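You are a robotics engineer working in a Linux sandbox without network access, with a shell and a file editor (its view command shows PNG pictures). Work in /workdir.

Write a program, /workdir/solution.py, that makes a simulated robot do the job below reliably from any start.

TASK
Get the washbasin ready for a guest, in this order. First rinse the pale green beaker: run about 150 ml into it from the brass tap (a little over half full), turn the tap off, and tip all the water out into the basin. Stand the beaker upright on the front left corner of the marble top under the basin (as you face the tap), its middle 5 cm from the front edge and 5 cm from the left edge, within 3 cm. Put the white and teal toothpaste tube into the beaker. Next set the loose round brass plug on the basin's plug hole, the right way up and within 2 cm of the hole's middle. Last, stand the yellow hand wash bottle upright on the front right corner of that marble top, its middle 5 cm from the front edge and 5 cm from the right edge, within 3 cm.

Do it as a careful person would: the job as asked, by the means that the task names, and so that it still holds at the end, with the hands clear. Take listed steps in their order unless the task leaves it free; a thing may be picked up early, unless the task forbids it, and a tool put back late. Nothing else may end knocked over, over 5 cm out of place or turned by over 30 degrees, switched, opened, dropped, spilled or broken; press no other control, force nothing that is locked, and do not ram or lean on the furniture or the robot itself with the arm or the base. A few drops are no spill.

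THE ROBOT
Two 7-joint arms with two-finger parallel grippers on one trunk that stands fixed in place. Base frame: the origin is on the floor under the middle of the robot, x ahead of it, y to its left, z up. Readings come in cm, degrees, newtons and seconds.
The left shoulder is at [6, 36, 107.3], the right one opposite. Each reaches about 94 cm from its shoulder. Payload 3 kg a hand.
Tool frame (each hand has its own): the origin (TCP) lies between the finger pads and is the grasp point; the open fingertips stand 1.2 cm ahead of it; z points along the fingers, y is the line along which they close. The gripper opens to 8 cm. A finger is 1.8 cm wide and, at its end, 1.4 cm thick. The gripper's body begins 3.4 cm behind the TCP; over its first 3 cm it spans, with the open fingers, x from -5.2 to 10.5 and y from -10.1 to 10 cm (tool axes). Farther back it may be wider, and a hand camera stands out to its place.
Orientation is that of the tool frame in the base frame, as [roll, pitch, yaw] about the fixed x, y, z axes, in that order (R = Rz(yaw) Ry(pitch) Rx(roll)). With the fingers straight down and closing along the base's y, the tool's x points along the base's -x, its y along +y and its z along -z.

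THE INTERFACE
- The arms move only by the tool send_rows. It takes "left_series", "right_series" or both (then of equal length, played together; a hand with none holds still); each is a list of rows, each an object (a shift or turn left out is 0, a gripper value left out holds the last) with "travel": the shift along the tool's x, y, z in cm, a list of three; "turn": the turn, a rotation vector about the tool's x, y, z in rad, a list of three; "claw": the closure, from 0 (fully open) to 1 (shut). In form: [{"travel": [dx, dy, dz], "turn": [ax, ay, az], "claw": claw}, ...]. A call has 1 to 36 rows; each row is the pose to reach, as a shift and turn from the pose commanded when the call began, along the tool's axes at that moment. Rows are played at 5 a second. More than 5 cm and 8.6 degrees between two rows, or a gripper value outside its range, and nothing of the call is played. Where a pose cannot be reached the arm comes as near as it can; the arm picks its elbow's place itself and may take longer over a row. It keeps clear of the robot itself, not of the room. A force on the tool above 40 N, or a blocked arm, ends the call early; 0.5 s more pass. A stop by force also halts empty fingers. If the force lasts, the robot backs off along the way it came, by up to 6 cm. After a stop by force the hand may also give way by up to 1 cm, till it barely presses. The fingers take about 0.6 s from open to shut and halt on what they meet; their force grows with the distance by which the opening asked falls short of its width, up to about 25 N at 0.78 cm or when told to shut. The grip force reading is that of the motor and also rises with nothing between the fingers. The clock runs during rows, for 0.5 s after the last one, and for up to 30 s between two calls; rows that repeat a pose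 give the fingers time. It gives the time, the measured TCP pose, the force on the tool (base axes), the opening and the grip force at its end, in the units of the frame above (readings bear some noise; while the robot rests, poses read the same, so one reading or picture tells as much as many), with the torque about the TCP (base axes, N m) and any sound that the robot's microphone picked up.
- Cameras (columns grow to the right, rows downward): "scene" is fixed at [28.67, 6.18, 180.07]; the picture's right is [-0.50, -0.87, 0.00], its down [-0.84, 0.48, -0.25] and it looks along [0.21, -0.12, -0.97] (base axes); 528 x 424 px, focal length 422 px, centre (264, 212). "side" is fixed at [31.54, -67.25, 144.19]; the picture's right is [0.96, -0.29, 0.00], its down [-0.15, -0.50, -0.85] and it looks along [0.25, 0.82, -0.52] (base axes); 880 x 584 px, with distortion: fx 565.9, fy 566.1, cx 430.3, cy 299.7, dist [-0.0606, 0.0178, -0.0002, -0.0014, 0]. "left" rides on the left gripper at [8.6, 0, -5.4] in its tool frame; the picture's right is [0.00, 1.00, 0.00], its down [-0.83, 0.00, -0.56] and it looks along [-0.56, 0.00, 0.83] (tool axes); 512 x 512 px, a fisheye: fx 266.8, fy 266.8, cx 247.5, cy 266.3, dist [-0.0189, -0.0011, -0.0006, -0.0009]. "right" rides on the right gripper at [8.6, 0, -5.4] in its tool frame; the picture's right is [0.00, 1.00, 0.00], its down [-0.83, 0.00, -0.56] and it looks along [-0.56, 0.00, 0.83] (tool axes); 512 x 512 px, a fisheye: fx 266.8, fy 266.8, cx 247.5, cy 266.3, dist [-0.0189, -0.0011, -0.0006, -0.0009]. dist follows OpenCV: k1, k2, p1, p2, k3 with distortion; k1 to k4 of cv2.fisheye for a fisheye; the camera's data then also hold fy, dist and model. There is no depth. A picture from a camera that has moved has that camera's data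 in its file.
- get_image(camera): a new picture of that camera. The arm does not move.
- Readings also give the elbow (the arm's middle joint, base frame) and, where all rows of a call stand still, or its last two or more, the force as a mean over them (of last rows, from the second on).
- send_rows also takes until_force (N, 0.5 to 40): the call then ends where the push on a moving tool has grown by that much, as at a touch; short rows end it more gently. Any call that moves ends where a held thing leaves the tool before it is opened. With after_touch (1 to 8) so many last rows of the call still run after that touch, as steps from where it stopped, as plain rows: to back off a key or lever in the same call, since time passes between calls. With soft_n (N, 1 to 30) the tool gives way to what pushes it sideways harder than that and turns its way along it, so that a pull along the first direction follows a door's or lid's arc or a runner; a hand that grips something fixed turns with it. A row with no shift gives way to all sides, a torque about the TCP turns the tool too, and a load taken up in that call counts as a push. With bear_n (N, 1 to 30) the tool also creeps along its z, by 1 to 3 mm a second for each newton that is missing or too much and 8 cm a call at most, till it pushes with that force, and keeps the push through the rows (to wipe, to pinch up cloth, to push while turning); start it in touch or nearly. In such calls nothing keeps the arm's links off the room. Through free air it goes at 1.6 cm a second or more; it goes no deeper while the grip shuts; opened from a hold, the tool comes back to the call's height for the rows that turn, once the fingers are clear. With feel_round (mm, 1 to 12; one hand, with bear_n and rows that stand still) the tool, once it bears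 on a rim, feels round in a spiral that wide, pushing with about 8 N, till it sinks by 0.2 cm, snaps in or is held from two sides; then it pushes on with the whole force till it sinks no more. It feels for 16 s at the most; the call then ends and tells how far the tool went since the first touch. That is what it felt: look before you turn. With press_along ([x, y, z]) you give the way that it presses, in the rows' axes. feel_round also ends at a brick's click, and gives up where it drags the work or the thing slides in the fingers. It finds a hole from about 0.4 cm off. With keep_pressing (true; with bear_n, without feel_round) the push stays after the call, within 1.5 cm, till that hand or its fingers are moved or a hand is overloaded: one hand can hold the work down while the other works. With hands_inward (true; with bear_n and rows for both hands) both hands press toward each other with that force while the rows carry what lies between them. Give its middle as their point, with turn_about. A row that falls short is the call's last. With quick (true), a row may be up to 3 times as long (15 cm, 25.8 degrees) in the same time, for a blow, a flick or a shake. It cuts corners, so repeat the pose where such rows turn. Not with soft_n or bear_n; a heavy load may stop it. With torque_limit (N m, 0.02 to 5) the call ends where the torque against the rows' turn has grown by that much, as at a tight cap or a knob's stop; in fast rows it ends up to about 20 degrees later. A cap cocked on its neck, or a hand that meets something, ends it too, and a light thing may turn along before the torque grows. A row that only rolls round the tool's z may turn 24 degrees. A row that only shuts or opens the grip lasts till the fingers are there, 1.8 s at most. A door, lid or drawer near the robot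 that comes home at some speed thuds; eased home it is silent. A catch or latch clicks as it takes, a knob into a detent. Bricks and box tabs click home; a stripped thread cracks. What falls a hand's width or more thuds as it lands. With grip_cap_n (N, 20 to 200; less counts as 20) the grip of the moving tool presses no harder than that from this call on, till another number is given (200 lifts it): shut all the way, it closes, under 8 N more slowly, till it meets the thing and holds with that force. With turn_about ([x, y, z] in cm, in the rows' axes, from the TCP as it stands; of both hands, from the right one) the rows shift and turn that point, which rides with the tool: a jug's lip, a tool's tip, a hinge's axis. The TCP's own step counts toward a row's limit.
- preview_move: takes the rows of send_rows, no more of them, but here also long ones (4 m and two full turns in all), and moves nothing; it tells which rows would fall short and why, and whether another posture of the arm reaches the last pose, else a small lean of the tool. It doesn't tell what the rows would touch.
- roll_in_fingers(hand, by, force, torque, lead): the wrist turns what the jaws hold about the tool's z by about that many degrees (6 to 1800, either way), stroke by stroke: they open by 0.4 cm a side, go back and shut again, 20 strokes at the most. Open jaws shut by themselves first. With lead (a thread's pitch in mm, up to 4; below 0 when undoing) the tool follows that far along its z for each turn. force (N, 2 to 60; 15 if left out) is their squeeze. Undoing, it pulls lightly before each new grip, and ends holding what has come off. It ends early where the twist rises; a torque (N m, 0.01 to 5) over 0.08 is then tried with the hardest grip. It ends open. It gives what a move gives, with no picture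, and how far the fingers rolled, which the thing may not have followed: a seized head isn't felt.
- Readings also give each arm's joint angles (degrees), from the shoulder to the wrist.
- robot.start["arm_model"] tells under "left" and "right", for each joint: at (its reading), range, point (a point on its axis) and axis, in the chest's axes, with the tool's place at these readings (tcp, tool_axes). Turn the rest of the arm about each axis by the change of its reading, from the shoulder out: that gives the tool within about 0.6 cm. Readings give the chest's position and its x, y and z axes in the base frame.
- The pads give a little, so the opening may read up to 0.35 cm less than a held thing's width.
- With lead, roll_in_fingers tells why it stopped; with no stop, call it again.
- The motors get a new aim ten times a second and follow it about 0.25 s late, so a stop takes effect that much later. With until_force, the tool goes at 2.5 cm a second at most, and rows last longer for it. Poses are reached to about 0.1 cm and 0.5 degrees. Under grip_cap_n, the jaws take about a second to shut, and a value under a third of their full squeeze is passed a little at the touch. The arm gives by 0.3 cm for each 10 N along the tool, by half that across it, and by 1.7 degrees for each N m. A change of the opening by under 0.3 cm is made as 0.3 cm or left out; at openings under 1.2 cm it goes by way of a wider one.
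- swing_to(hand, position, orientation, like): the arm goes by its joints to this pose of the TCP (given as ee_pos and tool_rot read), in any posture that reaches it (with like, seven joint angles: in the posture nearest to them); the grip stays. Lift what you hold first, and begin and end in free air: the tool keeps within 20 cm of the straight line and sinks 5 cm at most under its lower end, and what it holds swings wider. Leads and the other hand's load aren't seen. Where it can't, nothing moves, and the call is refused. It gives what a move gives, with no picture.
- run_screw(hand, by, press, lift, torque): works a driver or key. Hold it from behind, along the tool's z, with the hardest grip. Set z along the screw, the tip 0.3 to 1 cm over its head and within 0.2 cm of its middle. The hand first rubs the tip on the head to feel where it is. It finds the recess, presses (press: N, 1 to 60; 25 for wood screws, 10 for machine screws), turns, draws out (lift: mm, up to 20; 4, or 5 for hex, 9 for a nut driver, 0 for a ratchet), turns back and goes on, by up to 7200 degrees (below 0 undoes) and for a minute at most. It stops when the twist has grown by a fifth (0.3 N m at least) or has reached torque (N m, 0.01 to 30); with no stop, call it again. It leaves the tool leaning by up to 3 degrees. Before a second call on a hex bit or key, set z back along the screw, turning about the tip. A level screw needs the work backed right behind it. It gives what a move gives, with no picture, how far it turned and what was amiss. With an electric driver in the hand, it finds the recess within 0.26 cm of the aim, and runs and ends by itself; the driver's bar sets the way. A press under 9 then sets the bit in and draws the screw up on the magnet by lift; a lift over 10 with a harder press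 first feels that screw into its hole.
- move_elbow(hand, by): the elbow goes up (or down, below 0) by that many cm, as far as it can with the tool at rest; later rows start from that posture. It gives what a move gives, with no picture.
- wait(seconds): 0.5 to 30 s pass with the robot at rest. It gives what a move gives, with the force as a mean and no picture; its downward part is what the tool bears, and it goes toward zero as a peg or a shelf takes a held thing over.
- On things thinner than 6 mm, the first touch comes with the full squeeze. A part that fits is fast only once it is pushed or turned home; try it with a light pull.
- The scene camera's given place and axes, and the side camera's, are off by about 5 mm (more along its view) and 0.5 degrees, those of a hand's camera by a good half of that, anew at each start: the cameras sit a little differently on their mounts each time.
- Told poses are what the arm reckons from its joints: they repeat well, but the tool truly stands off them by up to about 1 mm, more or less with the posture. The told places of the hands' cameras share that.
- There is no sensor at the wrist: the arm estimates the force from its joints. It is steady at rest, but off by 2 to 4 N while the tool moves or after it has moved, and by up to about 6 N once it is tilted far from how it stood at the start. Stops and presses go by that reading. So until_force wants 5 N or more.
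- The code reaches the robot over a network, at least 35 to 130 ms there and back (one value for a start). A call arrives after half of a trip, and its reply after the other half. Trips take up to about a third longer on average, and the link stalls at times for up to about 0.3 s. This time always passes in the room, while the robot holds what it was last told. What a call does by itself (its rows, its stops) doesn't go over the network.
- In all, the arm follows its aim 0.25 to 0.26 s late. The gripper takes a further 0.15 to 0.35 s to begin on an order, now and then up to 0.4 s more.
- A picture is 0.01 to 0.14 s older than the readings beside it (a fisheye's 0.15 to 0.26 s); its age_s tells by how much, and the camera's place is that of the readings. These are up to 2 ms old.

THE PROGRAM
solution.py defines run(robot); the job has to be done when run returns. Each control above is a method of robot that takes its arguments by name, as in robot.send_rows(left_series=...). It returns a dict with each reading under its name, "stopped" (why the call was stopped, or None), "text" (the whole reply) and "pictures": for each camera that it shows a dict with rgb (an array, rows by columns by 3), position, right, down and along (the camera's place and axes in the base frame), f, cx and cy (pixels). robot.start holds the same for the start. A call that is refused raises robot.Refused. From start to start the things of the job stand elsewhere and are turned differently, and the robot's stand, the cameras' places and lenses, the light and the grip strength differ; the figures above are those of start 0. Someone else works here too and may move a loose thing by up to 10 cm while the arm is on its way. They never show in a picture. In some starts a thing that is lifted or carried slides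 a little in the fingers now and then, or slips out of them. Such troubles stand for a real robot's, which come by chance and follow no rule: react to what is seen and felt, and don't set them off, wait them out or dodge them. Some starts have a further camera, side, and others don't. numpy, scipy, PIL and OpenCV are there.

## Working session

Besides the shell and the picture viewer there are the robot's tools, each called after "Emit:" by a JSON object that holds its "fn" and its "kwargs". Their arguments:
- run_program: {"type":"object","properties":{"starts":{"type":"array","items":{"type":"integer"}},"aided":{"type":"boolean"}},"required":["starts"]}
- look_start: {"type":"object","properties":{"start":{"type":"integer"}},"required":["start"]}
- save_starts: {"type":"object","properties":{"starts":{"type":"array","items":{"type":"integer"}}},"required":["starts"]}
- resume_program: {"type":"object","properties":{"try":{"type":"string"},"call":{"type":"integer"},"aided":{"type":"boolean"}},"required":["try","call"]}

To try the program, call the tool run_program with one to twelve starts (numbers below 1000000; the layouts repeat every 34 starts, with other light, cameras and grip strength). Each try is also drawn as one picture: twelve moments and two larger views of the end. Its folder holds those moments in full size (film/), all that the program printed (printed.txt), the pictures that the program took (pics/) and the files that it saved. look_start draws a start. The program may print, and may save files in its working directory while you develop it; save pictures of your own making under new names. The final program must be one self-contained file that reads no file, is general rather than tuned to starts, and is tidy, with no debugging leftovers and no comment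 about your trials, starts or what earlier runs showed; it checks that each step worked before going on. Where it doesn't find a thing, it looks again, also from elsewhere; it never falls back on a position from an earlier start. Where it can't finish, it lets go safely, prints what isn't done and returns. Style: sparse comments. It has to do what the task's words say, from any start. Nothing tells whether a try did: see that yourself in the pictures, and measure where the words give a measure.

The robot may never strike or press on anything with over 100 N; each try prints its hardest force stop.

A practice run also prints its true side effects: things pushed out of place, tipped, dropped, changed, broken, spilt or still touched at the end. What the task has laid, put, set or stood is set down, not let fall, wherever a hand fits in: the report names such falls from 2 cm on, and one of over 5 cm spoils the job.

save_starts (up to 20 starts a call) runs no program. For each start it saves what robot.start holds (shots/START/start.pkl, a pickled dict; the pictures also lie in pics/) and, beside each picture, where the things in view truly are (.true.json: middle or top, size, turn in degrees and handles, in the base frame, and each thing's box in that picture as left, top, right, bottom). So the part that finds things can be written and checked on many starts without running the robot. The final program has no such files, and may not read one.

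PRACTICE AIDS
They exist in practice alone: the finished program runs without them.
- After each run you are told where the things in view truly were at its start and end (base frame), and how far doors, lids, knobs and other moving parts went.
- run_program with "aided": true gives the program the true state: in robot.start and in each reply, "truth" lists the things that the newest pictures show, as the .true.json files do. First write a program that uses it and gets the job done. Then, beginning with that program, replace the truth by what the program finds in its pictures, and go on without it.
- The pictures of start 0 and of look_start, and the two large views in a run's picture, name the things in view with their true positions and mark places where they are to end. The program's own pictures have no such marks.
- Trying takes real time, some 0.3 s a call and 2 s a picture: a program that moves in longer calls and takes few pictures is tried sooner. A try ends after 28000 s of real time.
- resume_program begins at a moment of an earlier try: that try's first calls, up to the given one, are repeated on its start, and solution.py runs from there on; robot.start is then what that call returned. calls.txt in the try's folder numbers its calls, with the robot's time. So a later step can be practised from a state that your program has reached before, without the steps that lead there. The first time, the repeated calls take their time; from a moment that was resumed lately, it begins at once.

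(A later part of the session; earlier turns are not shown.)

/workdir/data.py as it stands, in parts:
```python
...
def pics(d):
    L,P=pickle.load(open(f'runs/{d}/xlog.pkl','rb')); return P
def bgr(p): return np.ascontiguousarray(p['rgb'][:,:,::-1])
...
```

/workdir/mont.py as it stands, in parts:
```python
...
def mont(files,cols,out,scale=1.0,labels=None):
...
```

```bash
cd /workdir && cat src/c_eyes1.py src/x_aided.py src/x_debug.py
```

```text
def circle(radius, height, count=48):
    t = np.linspace(0, 2 * np.pi, count + 1)
    P = np.stack([radius * np.cos(t), radius * np.sin(t), height + 0 * t], -1)
    return np.stack([P[:-1], P[1:]], 1)


def pieces(a, b, pitch):
    P = np.linspace(a, b, int(np.linalg.norm(np.subtract(b, a)) / pitch) + 2)
    return np.stack([P[:-1], P[1:]], 1)


def mesh(rings, around, pitch):
    """Vertices (level, around, 3) of a body through rings of height, half width and half thickness."""
    rings = np.array([(*ring, ring[-1])[:3] for ring in rings], float)
    rings = np.vstack([pieces(a, b, pitch)[:, 0] for a, b in zip(rings, rings[1:])] + [rings[-1:]])
    z, a, b = rings.T[:, :, None]
    t = np.linspace(0, 2 * np.pi, around, endpoint=False)
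    return np.stack([a * np.cos(t), b * np.sin(t), z + 0 * t], -1)


def faces(V):
    """Middles and outward normals, as long as the areas, of a mesh's faces."""
    W = np.roll(V, -1, 1)
    return (V[1:] + V[:-1] + W[1:] + W[:-1]) / 4, np.cross(W[1:] - V[:-1], V[1:] - W[:-1]) * np.sign(1) / 2


def silhouette(V, eye):
    """The edges of a mesh between faces turned toward and away from the eye."""
    middle, normal = faces(V)
    seen = np.einsum('...i,...i', normal, eye - middle) > 0
    rings = np.stack([V, np.roll(V, -1, 1)], 2)[1:-1][seen[1:] != seen[:-1]]
    return np.concatenate([rings, np.stack([V[:-1], V[1:]], 2)[seen != np.roll(seen, 1, 1)]])


BASIN_MESH = mesh([(78.2, 0), (78.2, 15.5), (80.8, 16.9), (84, 17.35), (90.7, 17.8), (91.05, 17.65), (91.2, 17.3), (91.2, 0)], 72, 1.5)


def furniture_edges(eye):
    """Pieces of the washbasin's outlines that show from a place, in the vanity frame."""
    basin = silhouette(BASIN_MESH, eye)
    edges = [basin[basin[:, :, 2].min(1) > 82], circle(DRAIN_R, HOLE_Z, 20)]
    for a, b, outside in (((FRONT_X, RIGHT_Y), (FRONT_X, LEFT_Y), eye[0] < FRONT_X),
                          ((FRONT_X, RIGHT_Y), (WALL_X - 3, RIGHT_Y), eye[1] < RIGHT_Y),
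                          ((FRONT_X, LEFT_Y), (WALL_X - 3, LEFT_Y), eye[1] > LEFT_Y)):
        edges.append(pieces((*a, TOP_Z - 1.2 * outside), (*b, TOP_Z - 1.2 * outside), 1.5))
    for a, b in zip(SPOUT, SPOUT[1:]):
        side = unit(np.cross(b - a, eye - a)) * SPOUT_R
        edges += [pieces(a + s, b + s, 1.5) for s in (side, -side)]
    return np.concatenate(edges)


DRAIN_R, SPOUT_R = 3.2, 1.1
# The outline of an open finger's dark pad as the hand's camera sees it, in the tool frame.
PAD = np.array([(0.9, 4.82, 1.0), (0.9, 3.76, 0.98), (0.5, 3.73, 0.82), (-0.3, 3.76, 0.79), (-0.5, 3.84, 0.35),
                (-0.5, 3.77, -0.65), (-0.5, 4.56, -0.68), (0.9, 4.8, -0.47)])


class View:
    """A picture with its camera's geometry and the colours and edges read off it."""

    def __init__(self, eyes, camera, picture):
        self.eyes, self.camera, self.lens = eyes, camera, picture
        self.axes = np.array([picture['right'], picture['down'], picture['along']], float)
        self.place = np.array(picture['position'], float)
        self.rgb = cv2.GaussianBlur(np.asarray(picture['rgb'], np.float32), (0, 0), 0.8)
        r, g, b = np.log(self.rgb + 12).transpose(2, 0, 1)
        tones = [(r + g + b) / 3, cv2.GaussianBlur(r - g, (0, 0), 0.7) * 1.5, cv2.GaussianBlur(g - b, (0, 0), 0.7) * 1.2]
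        gx, gy = (np.stack([cv2.Sobel(tone, cv2.CV_32F, *order, scale=1 / 8) for tone in tones]) for order in ((1, 0), (0, 1)))
        self.structure = np.stack([(gx * gx).sum(0), (gx * gy).sum(0), (gy * gy).sum(0)], -1)
        self.free = self.unmasked()
        self.tool = next((arm.base_pose for arm in eyes.arms if arm.name == camera), None)

    def unmasked(self):
        """Which pixels show the room rather than the robot or the lens's edge."""
        free = np.ones(self.rgb.shape[:2], np.uint8)
        for arm in self.eyes.arms:
            centres, radii = arm.body(arm.q)
            if arm.name == self.camera:
                centres, radii = (part[:8] for part in arm.hand(*arm.kin.pose(arm.q), arm.gap))
                rows, columns = np.indices(free.shape)
                a, b = (columns - self.lens['cx']) / self.lens['f'], (rows - self.lens['cy']) / self.lens['f']
                free[(np.hypot(a, b) > 1.0) | (b > 0.66 - 0.23 * a ** 2)] = 0
            for centre, radius in zip((centres - self.place) @ self.axes.T, radii):
                if centre[2] > radius:
                    u = unit(np.cross(centre, Y))
                    rim = centre + radius * circle(1.05, 0, 12)[:, 0] @ [u, unit(np.cross(centre, u)), Z]
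                    cv2.fillConvexPoly(free, np.clip(self.pixels(rim), -9999, 9999).astype(np.int32), 0)
        free[:2], free[-2:], free[:, :2], free[:, -2:] = 0, 0, 0, 0
        return free.astype(np.float32)

    def pixels(self, C):
        """Pixels of points in the camera's axes."""
        lens, (x, y, z) = self.lens, np.moveaxis(C, -1, 0)
        k = lens.get('dist')
        if lens.get('model') == 'fisheye':
            r = np.sqrt(x * x + y * y) + 1e-9
            t = np.minimum(np.arctan2(r, z), 1.5)
            t2 = t * t
            gain = t * (1 + t2 * (k[0] + t2 * (k[1] + t2 * (k[2] + t2 * k[3])))) / r
            a, b = x * gain, y * gain
        else:
            a, b = x / np.maximum(z, 1e-3), y / np.maximum(z, 1e-3)
            if k is not None:
                r2 = np.minimum(a * a + b * b, 1.5)
                gain = 1 + r2 * (k[0] + r2 * (k[1] + r2 * k[4]))
                a, b = a * gain + 2 * k[2] * a * b + k[3] * (r2 + 2 * a * a), b * gain + 2 * k[3] * a * b + k[2] * (r2 + 2 * b * b)
        return np.stack([lens['cx'] + lens['f'] * a, lens['cy'] + lens.get('fy', lens['f']) * b], -1)

    def project_base(self, P, mount=None):
        mount = self.eyes.mounts[self.camera] if mount is None else mount
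        return self.pixels(((P - self.place) @ self.axes.T - mount[:3]) @ Rotation.from_rotvec(mount[3:]).as_matrix())

    def project(self, P):
        return self.project_base(self.eyes.world.to_base(P))

    @property
    def eye(self):
        return self.eyes.world.from_base(self.place + self.eyes.mounts[self.camera][:3] @ self.axes)

    def sample(self, image, uv):
        points = np.clip(uv, -9, 4000).reshape(-1, 2).astype(np.float32)
        padded = np.resize(points, (len(points) // 1024 + 1, 1024, 2))
        values = cv2.remap(image, padded, None, cv2.INTER_LINEAR)
        return values.reshape(-1, *image.shape[2:])[:len(points)].reshape(*uv.shape[:-1], *image.shape[2:])

    def contrast(self, uv, normal):
        """How sharply the picture changes across a direction, less than along it."""
        xx, xy, yy = np.moveaxis(self.sample(self.structure, uv), -1, 0)
        a, b = normal[..., 0], normal[..., 1]
        across = np.maximum(xx * a * a + 2 * xy * a * b + yy * b * b, 0)
        return np.maximum(np.sqrt(across) - np.sqrt(np.maximum(xx + yy - across, 0)), 0)

    def visible(self, P, things=()):
        rays = P[..., None, :] + unit(self.eye - P)[..., None, :] * np.r_[1.5:22:1.0, 22:45:2.0][:, None]
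        nearer = np.linalg.norm(rays - P[..., None, :], axis=-1) < np.linalg.norm(self.eye - P, axis=-1, keepdims=True)
        room = np.min([basin_distance(rays) + 0.1] + [thing.distance(rays) for thing in things], axis=0)
        return ~((room < 0) & nearer).any(-1) & (self.sample(self.free, self.project(P)) > 0.99)


def normals(ends):
    """Middles, unit normals and lengths of pieces of line in a picture."""
    along = ends[..., 1, :] - ends[..., 0, :]
    length = np.sqrt(np.einsum('...i,...i', along, along)) + 1e-9
    return ends.mean(-2), along[..., ::-1] * [1, -1] / length[..., None], length


def softened(errors):
    return np.sign(errors) * np.sqrt(np.log1p(errors ** 2))


class Eyes:
    def __init__(self, world, left, right):
        self.world, self.arms = world, (left, right)
        self.mounts = {camera: np.zeros(6) for camera in world.robot.start['pictures']}

    def pads(self, views):
        """For each hand's camera, the middles of the open fingers' pads and the pixels where they show."""
        found = []
        for arm in self.arms:
            own = [view for view in views if view.camera == arm.name]
            light = np.log(np.mean([view.rgb.mean(2) for view in own], axis=0) + 12)
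            for side in (-1, 1):
                P = own[0].tool[0] + PAD * [1, side, 1] @ own[0].tool[1].T
                outline = own[0].project_base(P, np.zeros(6))
                left, top = outline.min(0).astype(int) - 4
                inside = cv2.fillPoly(np.zeros((70, 60), np.float32), [np.round((outline - [left, top]) * 8).astype(np.int32)], 1, cv2.LINE_8, 3)
                template = cv2.Laplacian(cv2.GaussianBlur(inside, (0, 0), 1.5), cv2.CV_32F)
                match = cv2.matchTemplate(light[top - 24:top + 94, left - 24:left + 84], template, cv2.TM_CCORR)
                shift = np.array(cv2.minMaxLoc(match)[3]) - 24
                found.append((own[0], P, outline.mean(0) + shift))
        return found

    def align(self, views, reaches):
        """Fit the vanity's place and the cameras' small mounting errors to the edges in some pictures."""
        world, cameras = self.world, list(self.mounts)
        spread = np.concatenate([[0.2, 0.2, 0.4] + [0.004] * 3 if camera in ('left', 'right') else [0.4, 0.4, 0.8] + [0.007] * 3 for camera in cameras])
        pads = self.pads(views)
        for reach in reaches:
            matches = []
            for view in views:
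                edges = furniture_edges(view.eye)
                edges = edges[view.visible(edges.mean(1), world.things.values())]
                uv, normal, _ = normals(view.project(edges))
                steps = np.arange(-reach, reach + 0.1, 0.25)
                contrast = view.contrast(uv[:, None] + steps[:, None] * normal[:, None], normal[:, None])
                best = np.argmax(contrast * np.exp(-0.5 * (steps / reach) ** 2), axis=1)
                strength = contrast[np.arange(len(best)), best]
                weight = np.minimum(strength / 0.03, 1) * (np.abs(steps[best]) < reach)
                matches.append((view, edges.mean(1), uv + steps[best, None] * normal, normal, weight))

            def misfit(x):
                mounts = dict(zip(cameras, (x[3:] * spread).reshape(-1, 6)))
                errors = np.concatenate([weight * ((view.project_base(P @ rotd(Z, x[2]).T + [x[0], x[1], 0], mounts[view.camera]) - uv)
                                                   * normal).sum(1) for view, P, uv, normal, weight in matches])
                scale = max(0.6, reach / 4)
                shifts = np.concatenate([view.project_base(P, mounts[view.camera]).mean(0) - uv for view, P, uv in pads])
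                return np.r_[0.5 * softened(errors / scale), 3 * softened(shifts / max(2, reach)), x[3:]]

            start = np.r_[world.origin[:2], bearing(world.axes[:, 0]), np.concatenate(list(self.mounts.values())) / spread]
            x = least_squares(misfit, start, max_nfev=8, diff_step=None).x
            world.origin, world.axes = np.r_[x[:2], 0], rotd(Z, x[2])
            self.mounts.update(zip(cameras, (x[3:] * spread).reshape(-1, 6)))
        self.matches, self.padm = matches, pads
        return np.mean(np.concatenate([weight * (np.abs(((view.project(P) - uv) * normal).sum(1)) < 1) for view, P, uv, normal, weight in matches]))


TRUE_NAME = {'beaker': 'rinsing beaker', 'tube': 'toothpaste tube', 'plug': 'basin plug', 'bottle': 'hand wash bottle', 'lever': 'tap lever'}
class Eyes:
    def __init__(self, world, left, right): self.world, self.arms, self.T = world, (left, right), {}
    def take(self, truth):
        self.T = {t['name']: t for t in (truth['things'] if isinstance(truth, dict) else truth)}
    def true(self, n):
        t = self.T.get(TRUE_NAME[n])
        if not t or (t.get('tilt') or 0) > 30 or t['centre'][2] < 70: return None
        c = self.world.from_base(np.array(t['centre'])); c[2] = t['foot_top_z'][0]
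        if n == 'tube' and c[1] > 10: c = self.world.things['beaker'].at(0.5)
        return Thing(n, c, self.world.axes.T @ rotd(Z, t['yaw']))
    def locate(self):
        self.take(self.world.robot.start['truth'])
        self.world.origin = flat(np.array(self.T['basin']['centre'])); self.world.axes = rotd(Z, self.T['basin']['yaw'])
    def snap(self, camera):
        self.take(self.world.call('get_image', camera=camera)['truth']); return self.T
    def overview(self):
        return [self.snap(c) for c in ('scene', 'side') if c in self.world.robot.start['pictures']]
    def calibrate(self, views): pass
    def search(self, views):
        for self.T in views:
            for n in SHAPES:
                if n not in self.world.things and self.true(n): self.world.things[n] = self.true(n)
    def confirm(self, arm, name):
        self.snap(arm.name)
        t = self.T.get(TRUE_NAME[name], {})
        print('   true', name, self.world.from_base(np.array(t['centre'])).round(2) if t else None, t.get('tilt'))
        if t:
            seen = self.true(name)
            if not seen:
                self.world.things.pop(name); raise Trouble(f'the {name} is not where it was')
            self.world.things[name] = seen
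        return self.world.things[name]
    def lever(self, arm):
        self.snap(arm.name); return np.zeros(3)
    def in_hand(self, arm):
        self.snap(arm.name); h = arm.hold
        t = self.T.get(TRUE_NAME[h.name], {})
        if t:
            now = h.carried_to(*arm.pose); mid = now.at({'bottle': 8.4}.get(h.name, h.height / 2))
            d = (self.world.from_base(np.array(t['centre'])) - mid)
            print('SLID' if np.linalg.norm(d) > 0.5 or abs(t['tilt'] - now.lean) > 3 else '   held', h.name, d.round(1), t['tilt'], round(now.lean))


import pickle as _pickle, time as _time, traceback as _tb
np.set_printoptions(precision=2, suppress=True, linewidth=200)
_LOG, _PICS = [], []
_call0 = World.call
def _call(self, control, **k):
    q0 = {h: self.readings[h + '_joint angles'] for h in ('left', 'right')}
    import sys
    f = sys._getframe(1); chain = []
    while f and len(chain) < 9:
        if f.f_code.co_name not in ('rows', 'follow', 'move', 'swing', '_call', 'run', '<module>', '<listcomp>') and 'solution' in f.f_code.co_filename: chain.append(f.f_code.co_name)
        f = f.f_back
    r = _call0(self, control, **k)
    _LOG.append((control, k, q0, {a: b for a, b in r.items() if a not in ('pictures', 'truth')}))
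    if control == 'get_image':
        _PICS.append((len(_LOG), k['camera'], r['pictures'][k['camera']], r.get('truth'), dict((a, b) for a, b in self.readings.items() if a not in ('pictures', 'truth', 'text', 'arm_model')), chain))
    elif control != 'wait':
        h = k.get('hand') or ('left' if 'left_series' in k else 'right')
        e = '' if control != 'swing_to' else 'dq %.1f' % np.abs(np.array(k['like']) - r[h + '_joint angles']).max()
        extra = [l for l in r['text'].split('\n') if l.split(':')[0] not in r]
        print(f"#{len(_LOG)} {r['time_s']:.1f} {'<'.join(chain[:3])} {h[0]}", self.from_base(np.array(r[h + '_ee_pos'])).round(1), 'q', np.round(r[h + '_joint angles']).astype(int), 'F', r[h + '_contact_force'], 'gap', r[h + '_finger_gap'], r[h + '_gripper_force'], e, (r['stopped'] or '')[:90], extra or '', r.get('sound', ''))
    return r
World.call = _call
_plan0 = Arm.plan
def _plan(self, stages, anywhere=False):
    t = _time.time()
    try: p = _plan0(self, stages, anywhere)
    except Trouble: print('  plan failed', self.name, round(_time.time() - t, 1)); raise
    print('  plan', self.name, 'cost %.2f' % p.cost, 't %.1f' % (_time.time() - t), [(round(bearing(np.cross(x.poses[-1][1][:, 1], Z))), round(np.degrees(np.arccos(np.clip(-x.poses[-1][1][2, 2],-1,1)))), round(float(x.cost), 1)) for x in p.paths])
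    return p
Arm.plan = _plan
_run0 = run
def run(robot):
    import io, contextlib
    s = robot.start
    if 'mock' in type(robot).__dict__: return _run0(robot)
    for c, p in s['pictures'].items(): _PICS.append((0, c, p, s.get('truth'), dict((a, b) for a, b in s.items() if a not in ('pictures', 'truth', 'text')), []))
    buf = io.StringIO()
    with contextlib.redirect_stdout(buf):
        try: _run0(robot)
        except Exception as e:
            print('EXC', repr(e)[:150]); print(_tb.format_exc().replace('\n', '\n    '))
            r = robot.get_image(camera='scene'); _PICS.append((len(_LOG), 'scene', r['pictures']['scene'], r.get('truth'), {}, ['end']))
    open('log.txt', 'w').write(buf.getvalue())
    print(' | '.join(l[:110] for l in buf.getvalue().split('\n') if l[:1].isalpha() and not l.startswith(('pour', 'Traceback')))[-420:])
    _pickle.dump((_LOG, _PICS), open('xlog.pkl', 'wb'))
```

```bash
cd /workdir && cat ev.py gfit.py geo.py mont.py data.py; cat t9.py; ls runs runs/013_start4; cat shots/0/pics/*scene*.true.json | head -120
```

```text
# offline replay of recorded pictures through the perception
import sys,os,importlib.util,time,pickle,glob
os.environ['OMP_NUM_THREADS']='1'; os.environ['OPENBLAS_NUM_THREADS']='1'
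import numpy as np,cv2
cv2.setNumThreads(1)
from data import *
np.set_printoptions(precision=2,suppress=True,linewidth=200)
src=''.join(open('src/'+f).read() for f in ('a_model.py','b_arm.py','c_world.py',os.environ.get('EYES','c_eyes.py'),'d_task.py','e_job.py'))
fn='/tmp/ev_solution_%d.py'%os.getpid(); open(fn,'w').write(src)
spec=importlib.util.spec_from_file_location('S',fn); S=importlib.util.module_from_spec(spec); sys.modules['S']=S; spec.loader.exec_module(S)
class Rob:
    class Refused(Exception): pass
class Rec:
    "a recorded run"
    def __init__(s,d):
        s.name=d; s.P=pics(d); s.n=int(d.split('start')[1])
        rob=Rob(); rob.start=dict(s.P[0][4]); rob.start['pictures']={c:p for n,c,p,t,r,ch in s.P if n==0}
        s.job=S.Job(rob); s.w=s.job.world; s.e=s.job.eyes
        st,T,o,y=load(s.n%34); s.o=o; s.yaw=np.degrees(y); s.Rv=S.rot(S.Z,y); s.T0=T
    def true_frame(s): s.w.origin=s.o.copy(); s.w.axes=s.Rv.copy()
    def view(s,i):
        n,c,p,t,r,ch=s.P[i]; s.w.readings.update(r); v=S.View(s.e,c,p); v.truth=tdict(t); v.chain=ch; v.no=n; v.readings=r; return v
    def idx(s,f): return [i for i,x in enumerate(s.P) if f(x[0],x[1],x[5])]
    def true_thing(s,T,name):
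        t=T.get(NAME[name])
        if not t: return None
        c=s.w.from_base(np.array(t['centre'])); c[2]-={'beaker':4.4,'tube':8.25,'plug':1.5,'bottle':8.4}[name]
        return S.Thing(name,c,s.w.axes.T@S.rotd(S.Z,t['yaw']))
    def frame_error(s): return np.r_[(s.w.origin-s.o)[:2],S.wrap(S.bearing(s.w.axes[:,0])-s.yaw)]
def overlay(v,edges,scale=2,col=(0,0,255),im=None):
    if im is None:
        im=bgr(v.lens).copy(); im[v.free==0]//=2; im=cv2.resize(im,None,fx=scale,fy=scale,interpolation=cv2.INTER_CUBIC)
    for u in v.project(np.asarray(edges).reshape(-1,2,3).mean(1)):
        if np.abs(u).max()<3000: cv2.circle(im,tuple(int(x) for x in ((u+.5)*scale-.5)*16),14,col,-1,cv2.LINE_AA,4)
    return im
RUNS=[os.path.basename(d) for d in sorted(glob.glob('runs/013_*'),key=lambda d:int(d.split('start')[1]))]
from ev import *
from scipy.optimize import least_squares
R=[]
for d in RUNS:
    r=Rec(d); r.true_frame()
    r.V=[r.view(i) for i in r.idx(lambda n,c,ch:n==0 or 'survey' in ch or 'lever' in ch)]
    for n in NAME: r.w.things[n]=r.true_thing(r.T0,n)
    r.P=None; R.append(r)
for r in R:
    pv=[v for v in r.V if 'lever' not in v.chain]
    r.pads=r.e.pads(pv); r.e.pads=lambda views,r=r:r.pads
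    q=r.e.align(r.V,[8,5,3,2])
    print(r.n,'%.2f'%q,r.frame_error(),np.array([v.project_base(P).mean(0)-uv for v,P,uv in r.pads]).ravel().round(1),r.e.mounts['right'][:3],r.e.mounts['left'][:3])
# residual by feature with the frames as fitted
def kind(P):
    rr=np.hypot(P[:,0],P[:,1])
    return np.where(P[:,2]>100,np.where(P[:,2]>110.9,'spoutH','spoutV'),np.where(P[:,2]>90.5,'rim',np.where(P[:,2]>82,'wall',np.where(rr<4,'drain',np.char.add(np.where(P[:,0]<-21.1,'front',np.where(P[:,1]>0,'left','right')),np.where(P[:,2]<76,'_low','_up'))))))
rows={}
for r in R:
    for v,P,uv,nm,w in r.e.matches:
        P=P[w>.5]; uv=uv[w>.5]; nm=nm[w>.5]
        if not len(P) or v.camera in('scene','side'): continue
        Pt=r.o+P@r.Rv.T
        e=((uv-v.project(P))*nm).sum(1)
        rad=S.unit(S.flat(P)); side=S.unit(np.cross(np.where(P[:,2:]>110.9,S.X,S.Z),v.eye-P))
        axis=np.where(P[:,2:]>110.9,np.c_[P[:,0],-1.6+0*P[:,0],112.2+0*P[:,0]],np.c_[2.7+0*P[:,0],-1.6+0*P[:,0],P[:,2]])
        J=np.stack([((v.project(P+0.01*d)-v.project(P))*nm).sum(1)/.01 for d in (S.X,S.Y,S.Z,rad,S.unit(P-axis))],1)
        for k,j,x in zip(kind(P),J,e): rows.setdefault(str(k),[]).append(np.r_[j,x])
for k,cols in (('rim',[3,2]),('wall',[3]),('drain',[0,1,3,2]),('front_up',[0]),('front_low',[0,2]),('left_up',[1]),('left_low',[1,2]),('right_up',[1]),('right_low',[1,2]),('spoutH',[1,2,4]),('spoutV',[0,1,4])):
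    A=np.array(rows[k]); s=least_squares(lambda x:A[:,cols]@x-A[:,-1],np.zeros(len(cols)),loss='cauchy',f_scale=.7)
    print(k,len(A),dict(zip(np.array(list('xyzrw'))[cols].tolist(),s.x.round(2).tolist())),'mad %.2f'%np.median(np.abs(s.fun)))
print(np.mean([[v.project_base(P).mean(0)-uv for v,P,uv in r.pads] for r in R],0).ravel())
print('mean mount',np.mean([r.e.mounts[c]*[1,1,1,57,57,57] for r in R for c in('left','right')],0),np.std([r.e.mounts[c]*[1,1,1,57,57,57] for r in R for c in('left','right')],0))
print('frame',np.mean([r.frame_error() for r in R],0),np.std([r.frame_error() for r in R],0))
import numpy as np, pickle, json, glob, cv2
from scipy.spatial.transform import Rotation as Rot
from scipy.optimize import least_squares
from tab import truth
def Rz(a):
    c,s=np.cos(a),np.sin(a); return np.array([[c,-s,0],[s,c,0],[0,0,1.]])
def project(c,P):
    P=np.asarray(P,float)
    R=np.array([c['right'],c['down'],c['along']])
    q=(P-np.asarray(c['position']))@R.T
    x,y,z=q[...,0],q[...,1],q[...,2]
    m=c.get('model')
    if m=='fisheye':
        r=np.hypot(x,y)+1e-9; t=np.arctan2(r,z); k=c['dist']; t2=t*t
        d=t*(1+t2*(k[0]+t2*(k[1]+t2*(k[2]+t2*k[3]))))
        a,b=x/r*d,y/r*d
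    else:
        a,b=x/z,y/z
        if m:
            k1,k2,p1,p2,k3=c['dist']; r2=a*a+b*b; g=1+r2*(k1+r2*(k2+r2*k3))
            a,b=a*g+2*p1*a*b+p2*(r2+2*a*a), b*g+p1*(r2+2*b*b)+2*p2*a*b
    return np.stack([c['cx']+c['f']*a,c['cy']+c.get('fy',c['f'])*b],-1)
def ray(c,uv):
    uv=np.asarray(uv,float)
    a=(uv[...,0]-c['cx'])/c['f']; b=(uv[...,1]-c['cy'])/c.get('fy',c['f'])
    m=c.get('model')
    if m=='fisheye':
        d=np.hypot(a,b)+1e-9; t=d.copy(); k=c['dist']
        for _ in range(8):
            t2=t*t; t=d/(1+t2*(k[0]+t2*(k[1]+t2*(k[2]+t2*k[3]))))
        v=np.stack([a/d*np.sin(t),b/d*np.sin(t),np.cos(t)],-1)
    else:
        if m:
            k1,k2,p1,p2,k3=c['dist']; a0,b0=a,b
            for _ in range(10):
                r2=a*a+b*b; g=1+r2*(k1+r2*(k2+r2*k3))
                a,b=(a0-2*p1*a*b-p2*(r2+2*a*a))/g,(b0-p1*(r2+2*b*b)-2*p2*a*b)/g
        v=np.stack([a,b,np.ones_like(a)],-1); v/=np.linalg.norm(v,axis=-1,keepdims=True)
    return v@np.array([c['right'],c['down'],c['along']])
def load(s):
    st=pickle.load(open(f'shots/{s}/start.pkl','rb')); T=truth(s)
    o=np.array(T['basin']['centre']); o[2]=0
    return st,T,o,np.radians(T['basin']['yaw'])
def toV(c,o,yaw):
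    c=dict(c); R=Rz(yaw)
    c['position']=(np.asarray(c['position'])-o)@R
    for k in('right','down','along'): c[k]=np.asarray(c[k])@R
    return c
def look_at(c,P,fov_cm,n=400,up=(0,0,1)):
    "virtual pinhole crop centred on P"
    p=np.asarray(c['position']); a=np.asarray(P)-p; D=np.linalg.norm(a); a=a/D
    r=np.cross(a,up); r/=np.linalg.norm(r); d=np.cross(a,r)
    v=dict(position=p,right=r,down=d,along=a,f=n*D/fov_cm,cx=n/2,cy=n/2)
    uu,vv=np.meshgrid(np.arange(n),np.arange(n))
    m=project(c,p+ray(v,np.stack([uu,vv],-1))*50).astype(np.float32)
    v['rgb']=cv2.remap(np.ascontiguousarray(c['rgb']),m[...,0],m[...,1],cv2.INTER_CUBIC)
    return v
def tri(obs):
    A=np.zeros((3,3)); b=np.zeros(3)
    for c,uv in obs:
        d=ray(c,uv); M=np.eye(3)-np.outer(d,d); A+=M; b+=M@np.asarray(c['position'])
    P=np.linalg.solve(A,b)
    return P,[np.round(project(c,P)-uv,1) for c,uv in obs]
def draw(img,c,P,col=(255,0,0),r=1):
    for u in np.atleast_2d(project(c,P)):
        if np.all(np.abs(u)<5000): cv2.circle(img,(int(u[0]*16),int(u[1]*16)),int(r*16),col,-1,cv2.LINE_AA,4)
def line(img,c,P,col=(255,0,0),closed=False):
    u=project(c,P); cv2.polylines(img,[np.round(np.clip(u,-5000,5000)*16).astype(np.int32)],closed,col,1,cv2.LINE_AA,4)
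import sys,cv2,numpy as np
def mont(files,cols,out,scale=1.0,labels=None):
    ims=[cv2.imread(f) if isinstance(f,str) else f for f in files]
    ims=[cv2.resize(i,None,fx=scale,fy=scale,interpolation=cv2.INTER_AREA if scale<1 else cv2.INTER_CUBIC) for i in ims]
    h=max(i.shape[0] for i in ims); w=max(i.shape[1] for i in ims)
    rows=(len(ims)+cols-1)//cols
    M=np.zeros((rows*h,cols*w,3),np.uint8)
    for k,i in enumerate(ims):
        r,c=divmod(k,cols); M[r*h:r*h+i.shape[0],c*w:c*w+i.shape[1]]=i
        if labels: cv2.putText(M,str(labels[k]),(c*w+4,r*h+16),0,0.55,(0,255,255),2)
    cv2.imwrite(out,M)
if __name__=='__main__':
    out=sys.argv[1]; cols=int(sys.argv[2]); sc=float(sys.argv[3]); fs=sys.argv[4:]
    mont(fs,cols,out,sc,[f.split('/')[-1][:-4] for f in fs])
import pickle,glob,numpy as np,cv2
from geo import *
from mont import mont
def pics(d):
    L,P=pickle.load(open(f'runs/{d}/xlog.pkl','rb')); return P
def bgr(p): return np.ascontiguousarray(p['rgb'][:,:,::-1])
NAME={'beaker': 'rinsing beaker', 'tube': 'toothpaste tube', 'plug': 'basin plug', 'bottle': 'hand wash bottle'}
def tdict(t):
    return {x['name']:x for x in (t['things'] if isinstance(t,dict) else t or [])}
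from ev import *
r=Rec('013_start7'); r.true_frame()
V=[r.view(i) for i in r.idx(lambda n,c,ch:n==0 or 'survey' in ch)]
r.e.align(V,[6,4,2.5,2])
i=r.idx(lambda n,c,ch:'survey' in ch and c=='right')[0]; v=r.view(i); a=r.job.right; p,R=a.pose
pts=np.array([(232,482),(318,490),(326,525),(341,570),(330,610),(317,684),(252,677),(193,588)],float); pts[:,1]-=432
uv=pts/3.6+[60,320]-.5
from scipy.optimize import least_squares
for u,x in zip(uv,(.9,.9,.5,-.3,-.5,-.5,-.5,.9)):
    s=least_squares(lambda w:v.project(p+R@np.array([x,w[0],w[1]]))-u,[-4,0]).x; print((x,round(-s[0]-4,2),round(s[1],2)))
runs:
003_start0
004_start0
005_start0
006_start1
006_start12
006_start16
006_start18
006_start2
006_start23
006_start24
006_start26
006_start3
006_start33
006_start4
006_start5
007_start18
008_start18
009_start1
009_start12
009_start18
009_start2
009_start23
009_start24
009_start3
009_start30
009_start33
009_start4
010_start24
011_start18
012_start18
013_start16
013_start18
013_start23
013_start24
013_start25
013_start28
013_start31
013_start33
013_start4
013_start5
013_start7
013_start9

runs/013_start4:
calls.txt
film
film.png
log.txt
pics
printed.txt
solution.py
xlog.pkl
{"time_s": 0.0, "things": [{"name": "rinsing beaker", "centre": [47.5, 13.0, 81.0], "size": [7.2, 7.0, 8.8], "yaw": -178.0, "tilt": 0, "foot_top_z": [76.6, 85.4], "box": [180, 243, 214, 277]}, {"name": "basin", "centre": [65.4, -0.6, 83.9], "size": [35.6, 35.6, 14.6], "yaw": 0.0, "tilt": 0, "foot_top_z": [76.6, 91.2], "box": [131, 87, 288, 241]}, {"name": "vanity top", "centre": [64.6, -1.1, 76.0], "size": [40.8, 46.7, 1.2], "yaw": 0.0, "tilt": 0, "foot_top_z": [75.4, 76.6], "box": [105, 84, 338, 294]}, {"name": "toothpaste tube", "centre": [49.0, -20.0, 84.8], "size": [5.6, 3.6, 16.5], "yaw": 0.0, "tilt": 0, "foot_top_z":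 [76.6, 93.1], "box": [307, 163, 329, 202]}, {"name": "basin plug", "centre": [59.0, -21.0, 78.1], "size": [5.4, 5.4, 3.0], "yaw": 0.0, "tilt": 0, "foot_top_z": [76.6, 79.6], "box": [288, 150, 308, 170]}, {"name": "plug hole", "top": [65.4, -0.6, 78.7], "size": [2.4, 2.4], "yaw": 0.0}, {"name": "hand wash bottle", "centre": [78.6, -19.1, 85.0], "size": [4.8, 4.8, 16.8], "yaw": -84.0, "tilt": 0, "foot_top_z": [76.6, 93.4], "box": [244, 72, 263, 104]}, {"name": "temperature knob", "centre": [82.0, 7.3, 112.2], "handles": [[81.4, 7.3, 112.2]], "moves": "turns", "axis": [1.0, 0.0, 0.0], "pivot": [82.0, 7.3, 112.2], "now": 0.0, "shut_open": [-45.0, 45.0], "box": [100, 42, 129, 74]}, {"name": "tap lever", "centre": [81.0, 7.3, 107.1], "handles": [[81.0, 7.3, 105.0]], "moves": "turns", "axis": [0.0, 1.0, 0.0], "pivot": [81.0, 7.3, 111.4], "now": 0.0, "shut_open": [0.0, 48.0], "box": [120, 71, 135, 91]}, {"name": "bottle cap", "centre": [78.6, -19.1, 93.0], "size": [2.5, 2.4, 1.4], "yaw": -84.0, "tilt": 0, "foot_top_z": [92.3, 93.7], "box": [248, 64, 258, 77]}]}
```

```bash
cd /workdir && cat > t10.py <<'EOF'
import sys
from data import *
P=pics(sys.argv[1])
print([(i,c[0],ch[0:2]) for i,(n,c,p,t,r,ch) in enumerate(P)])
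idx=[int(x) for x in sys.argv[2].split(',')]
mont([bgr(P[i][2]) for i in idx],int(sys.argv[3]),'v/a.png',float(sys.argv[4]),idx)
EOF
python3 t10.py 013_start7 4,6,7,8,9,10,11,12,13 3 1.0
```

```text
[(0, 's', []), (1, 'r', []), (2, 'l', []), (3, 's', []), (4, 's', ['snap', 'overview']), (5, 's', ['snap', 'overview']), (6, 'r', ['snap', 'look_at']), (7, 'r', ['snap', 'look_at']), (8, 'l', ['snap', 'look_at']), (9, 'r', ['snap', 'confirm']), (10, 'r', ['snap', 'confirm']), (11, 'r', ['snap', 'in_hand']), (12, 'r', ['snap', 'in_hand']), (13, 'r', ['snap', 'in_hand']), (14, 'l', ['snap', 'lever']), (15, 'r', ['snap', 'in_hand']), (16, 'r', ['snap', 'in_hand']), (17, 'r', ['snap', 'confirm']), (18, 'r', ['snap', 'confirm']), (19, 'r', ['snap', 'confirm']), (20, 'r', ['snap', 'in_hand']), (21, 'r', ['snap', 'in_hand']), (22, 'r', ['snap', 'in_hand']), (23, 'r', ['snap', 'confirm']), (24, 'r', ['snap', 'confirm']), (25, 'r', ['snap', 'confirm']), (26, 'r', ['snap', 'in_hand']), (27, 'r', ['snap', 'recover']), (28, 'r', ['snap', 'recover']), (29, 'r', ['snap', 'look_at']), (30, 's', ['snap', 'overview']), (31, 's', ['snap', 'overview']), (32, 'r', ['snap', 'confirm']), (33, 'r', ['snap', 'confirm']), (34, 'r', ['snap', 'in_hand']), (35, 'r', ['snap', 'in_hand']), (36, 'r', ['snap', 'in_hand']), (37, 'r', ['snap', 'confirm']), (38, 'r', ['snap', 'confirm']), (39, 'r', ['snap', 'confirm']), (40, 'r', ['snap', 'in_hand']), (41, 'r', ['snap', 'in_hand']), (42, 'r', ['snap', 'confirm']), (43, 's', ['snap', 'overview']), (44, 's', ['snap', 'overview'])]
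```

View /workdir/v/a.png

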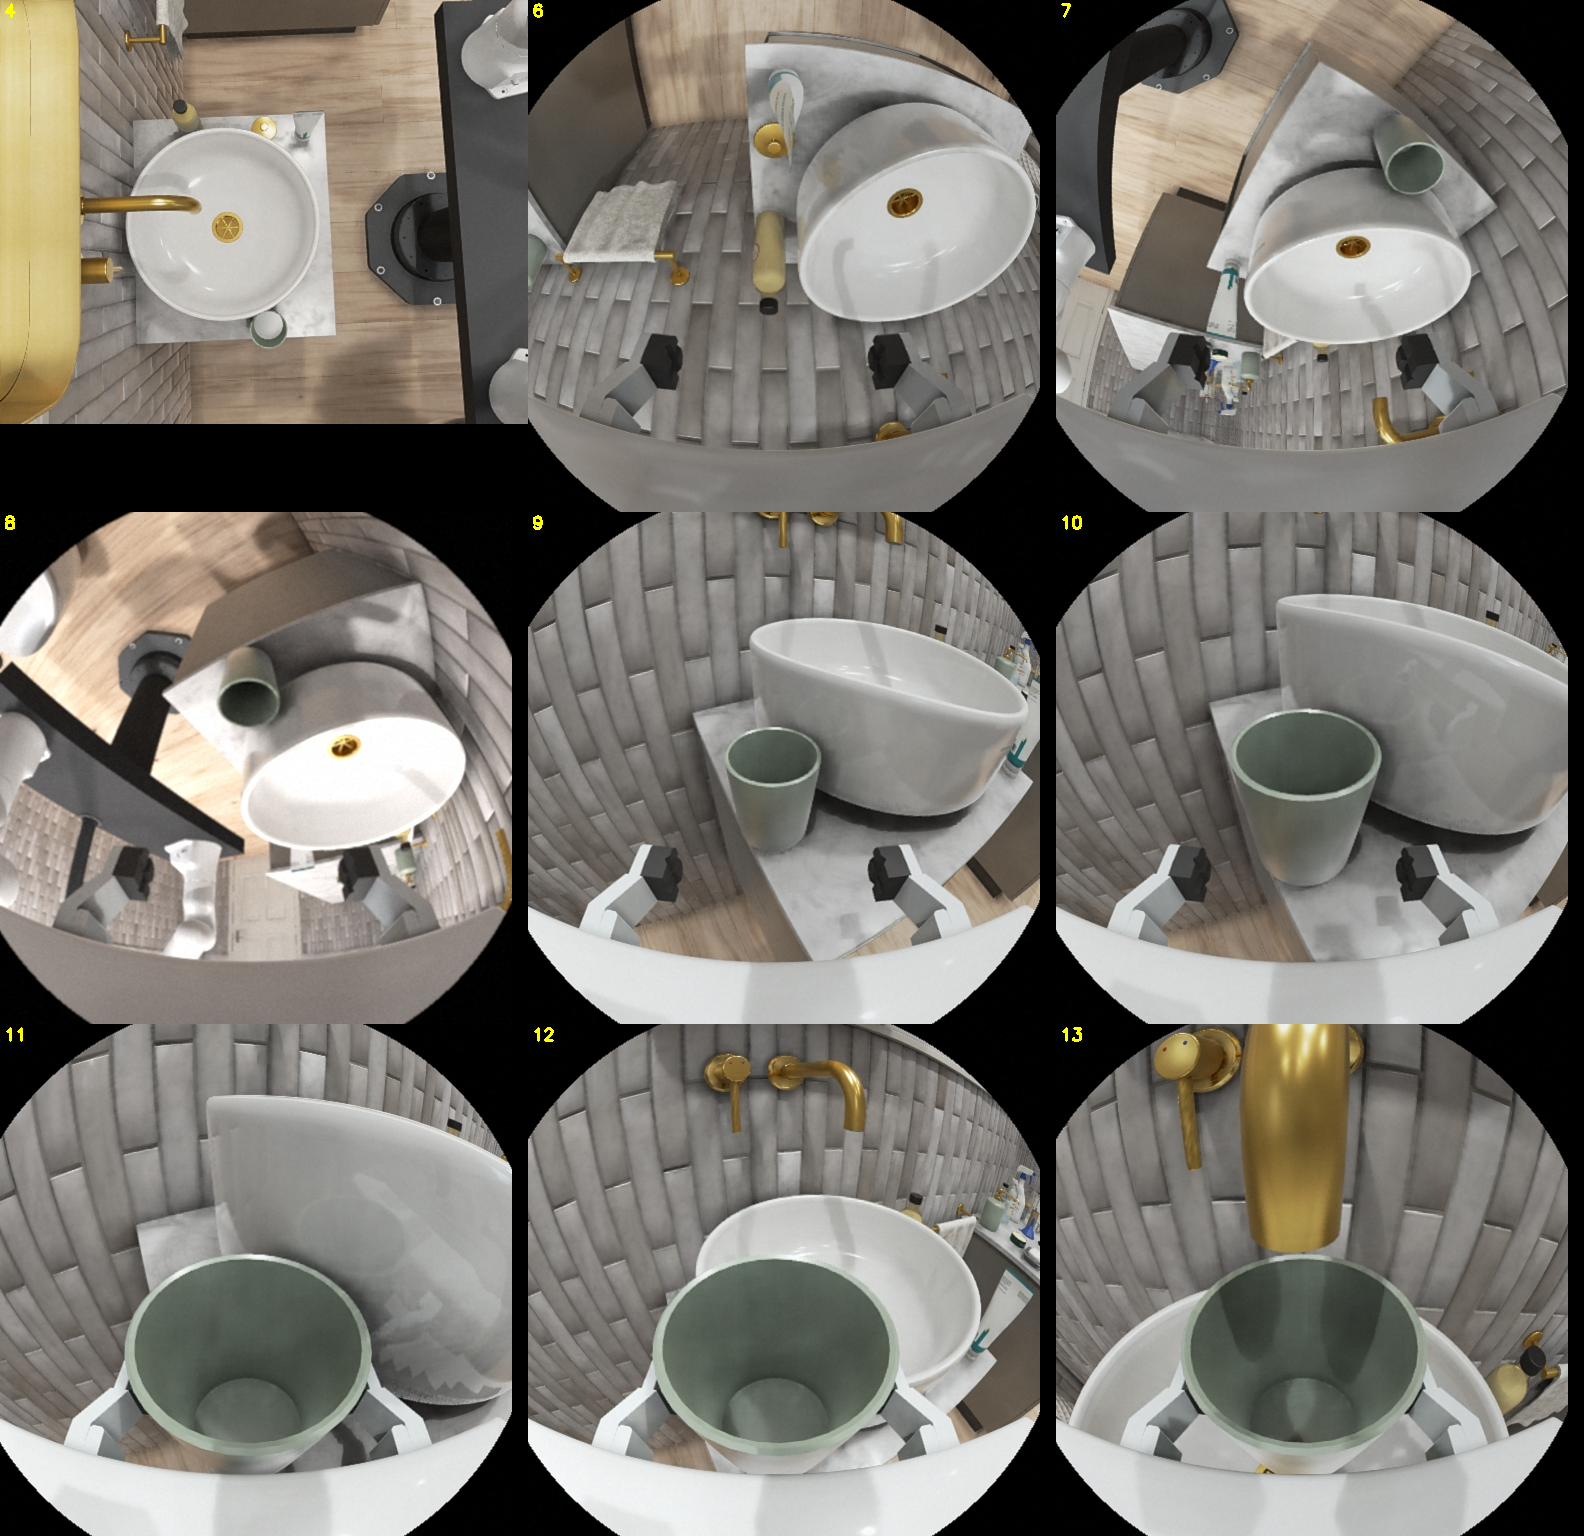

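```bash
cd /workdir && python3 t10.py 013_start7 14,17,18,19,20,22,23,24,25,26,34,36,37,38,39,40 4 0.8 >/dev/null
```

```text
(no output)
```

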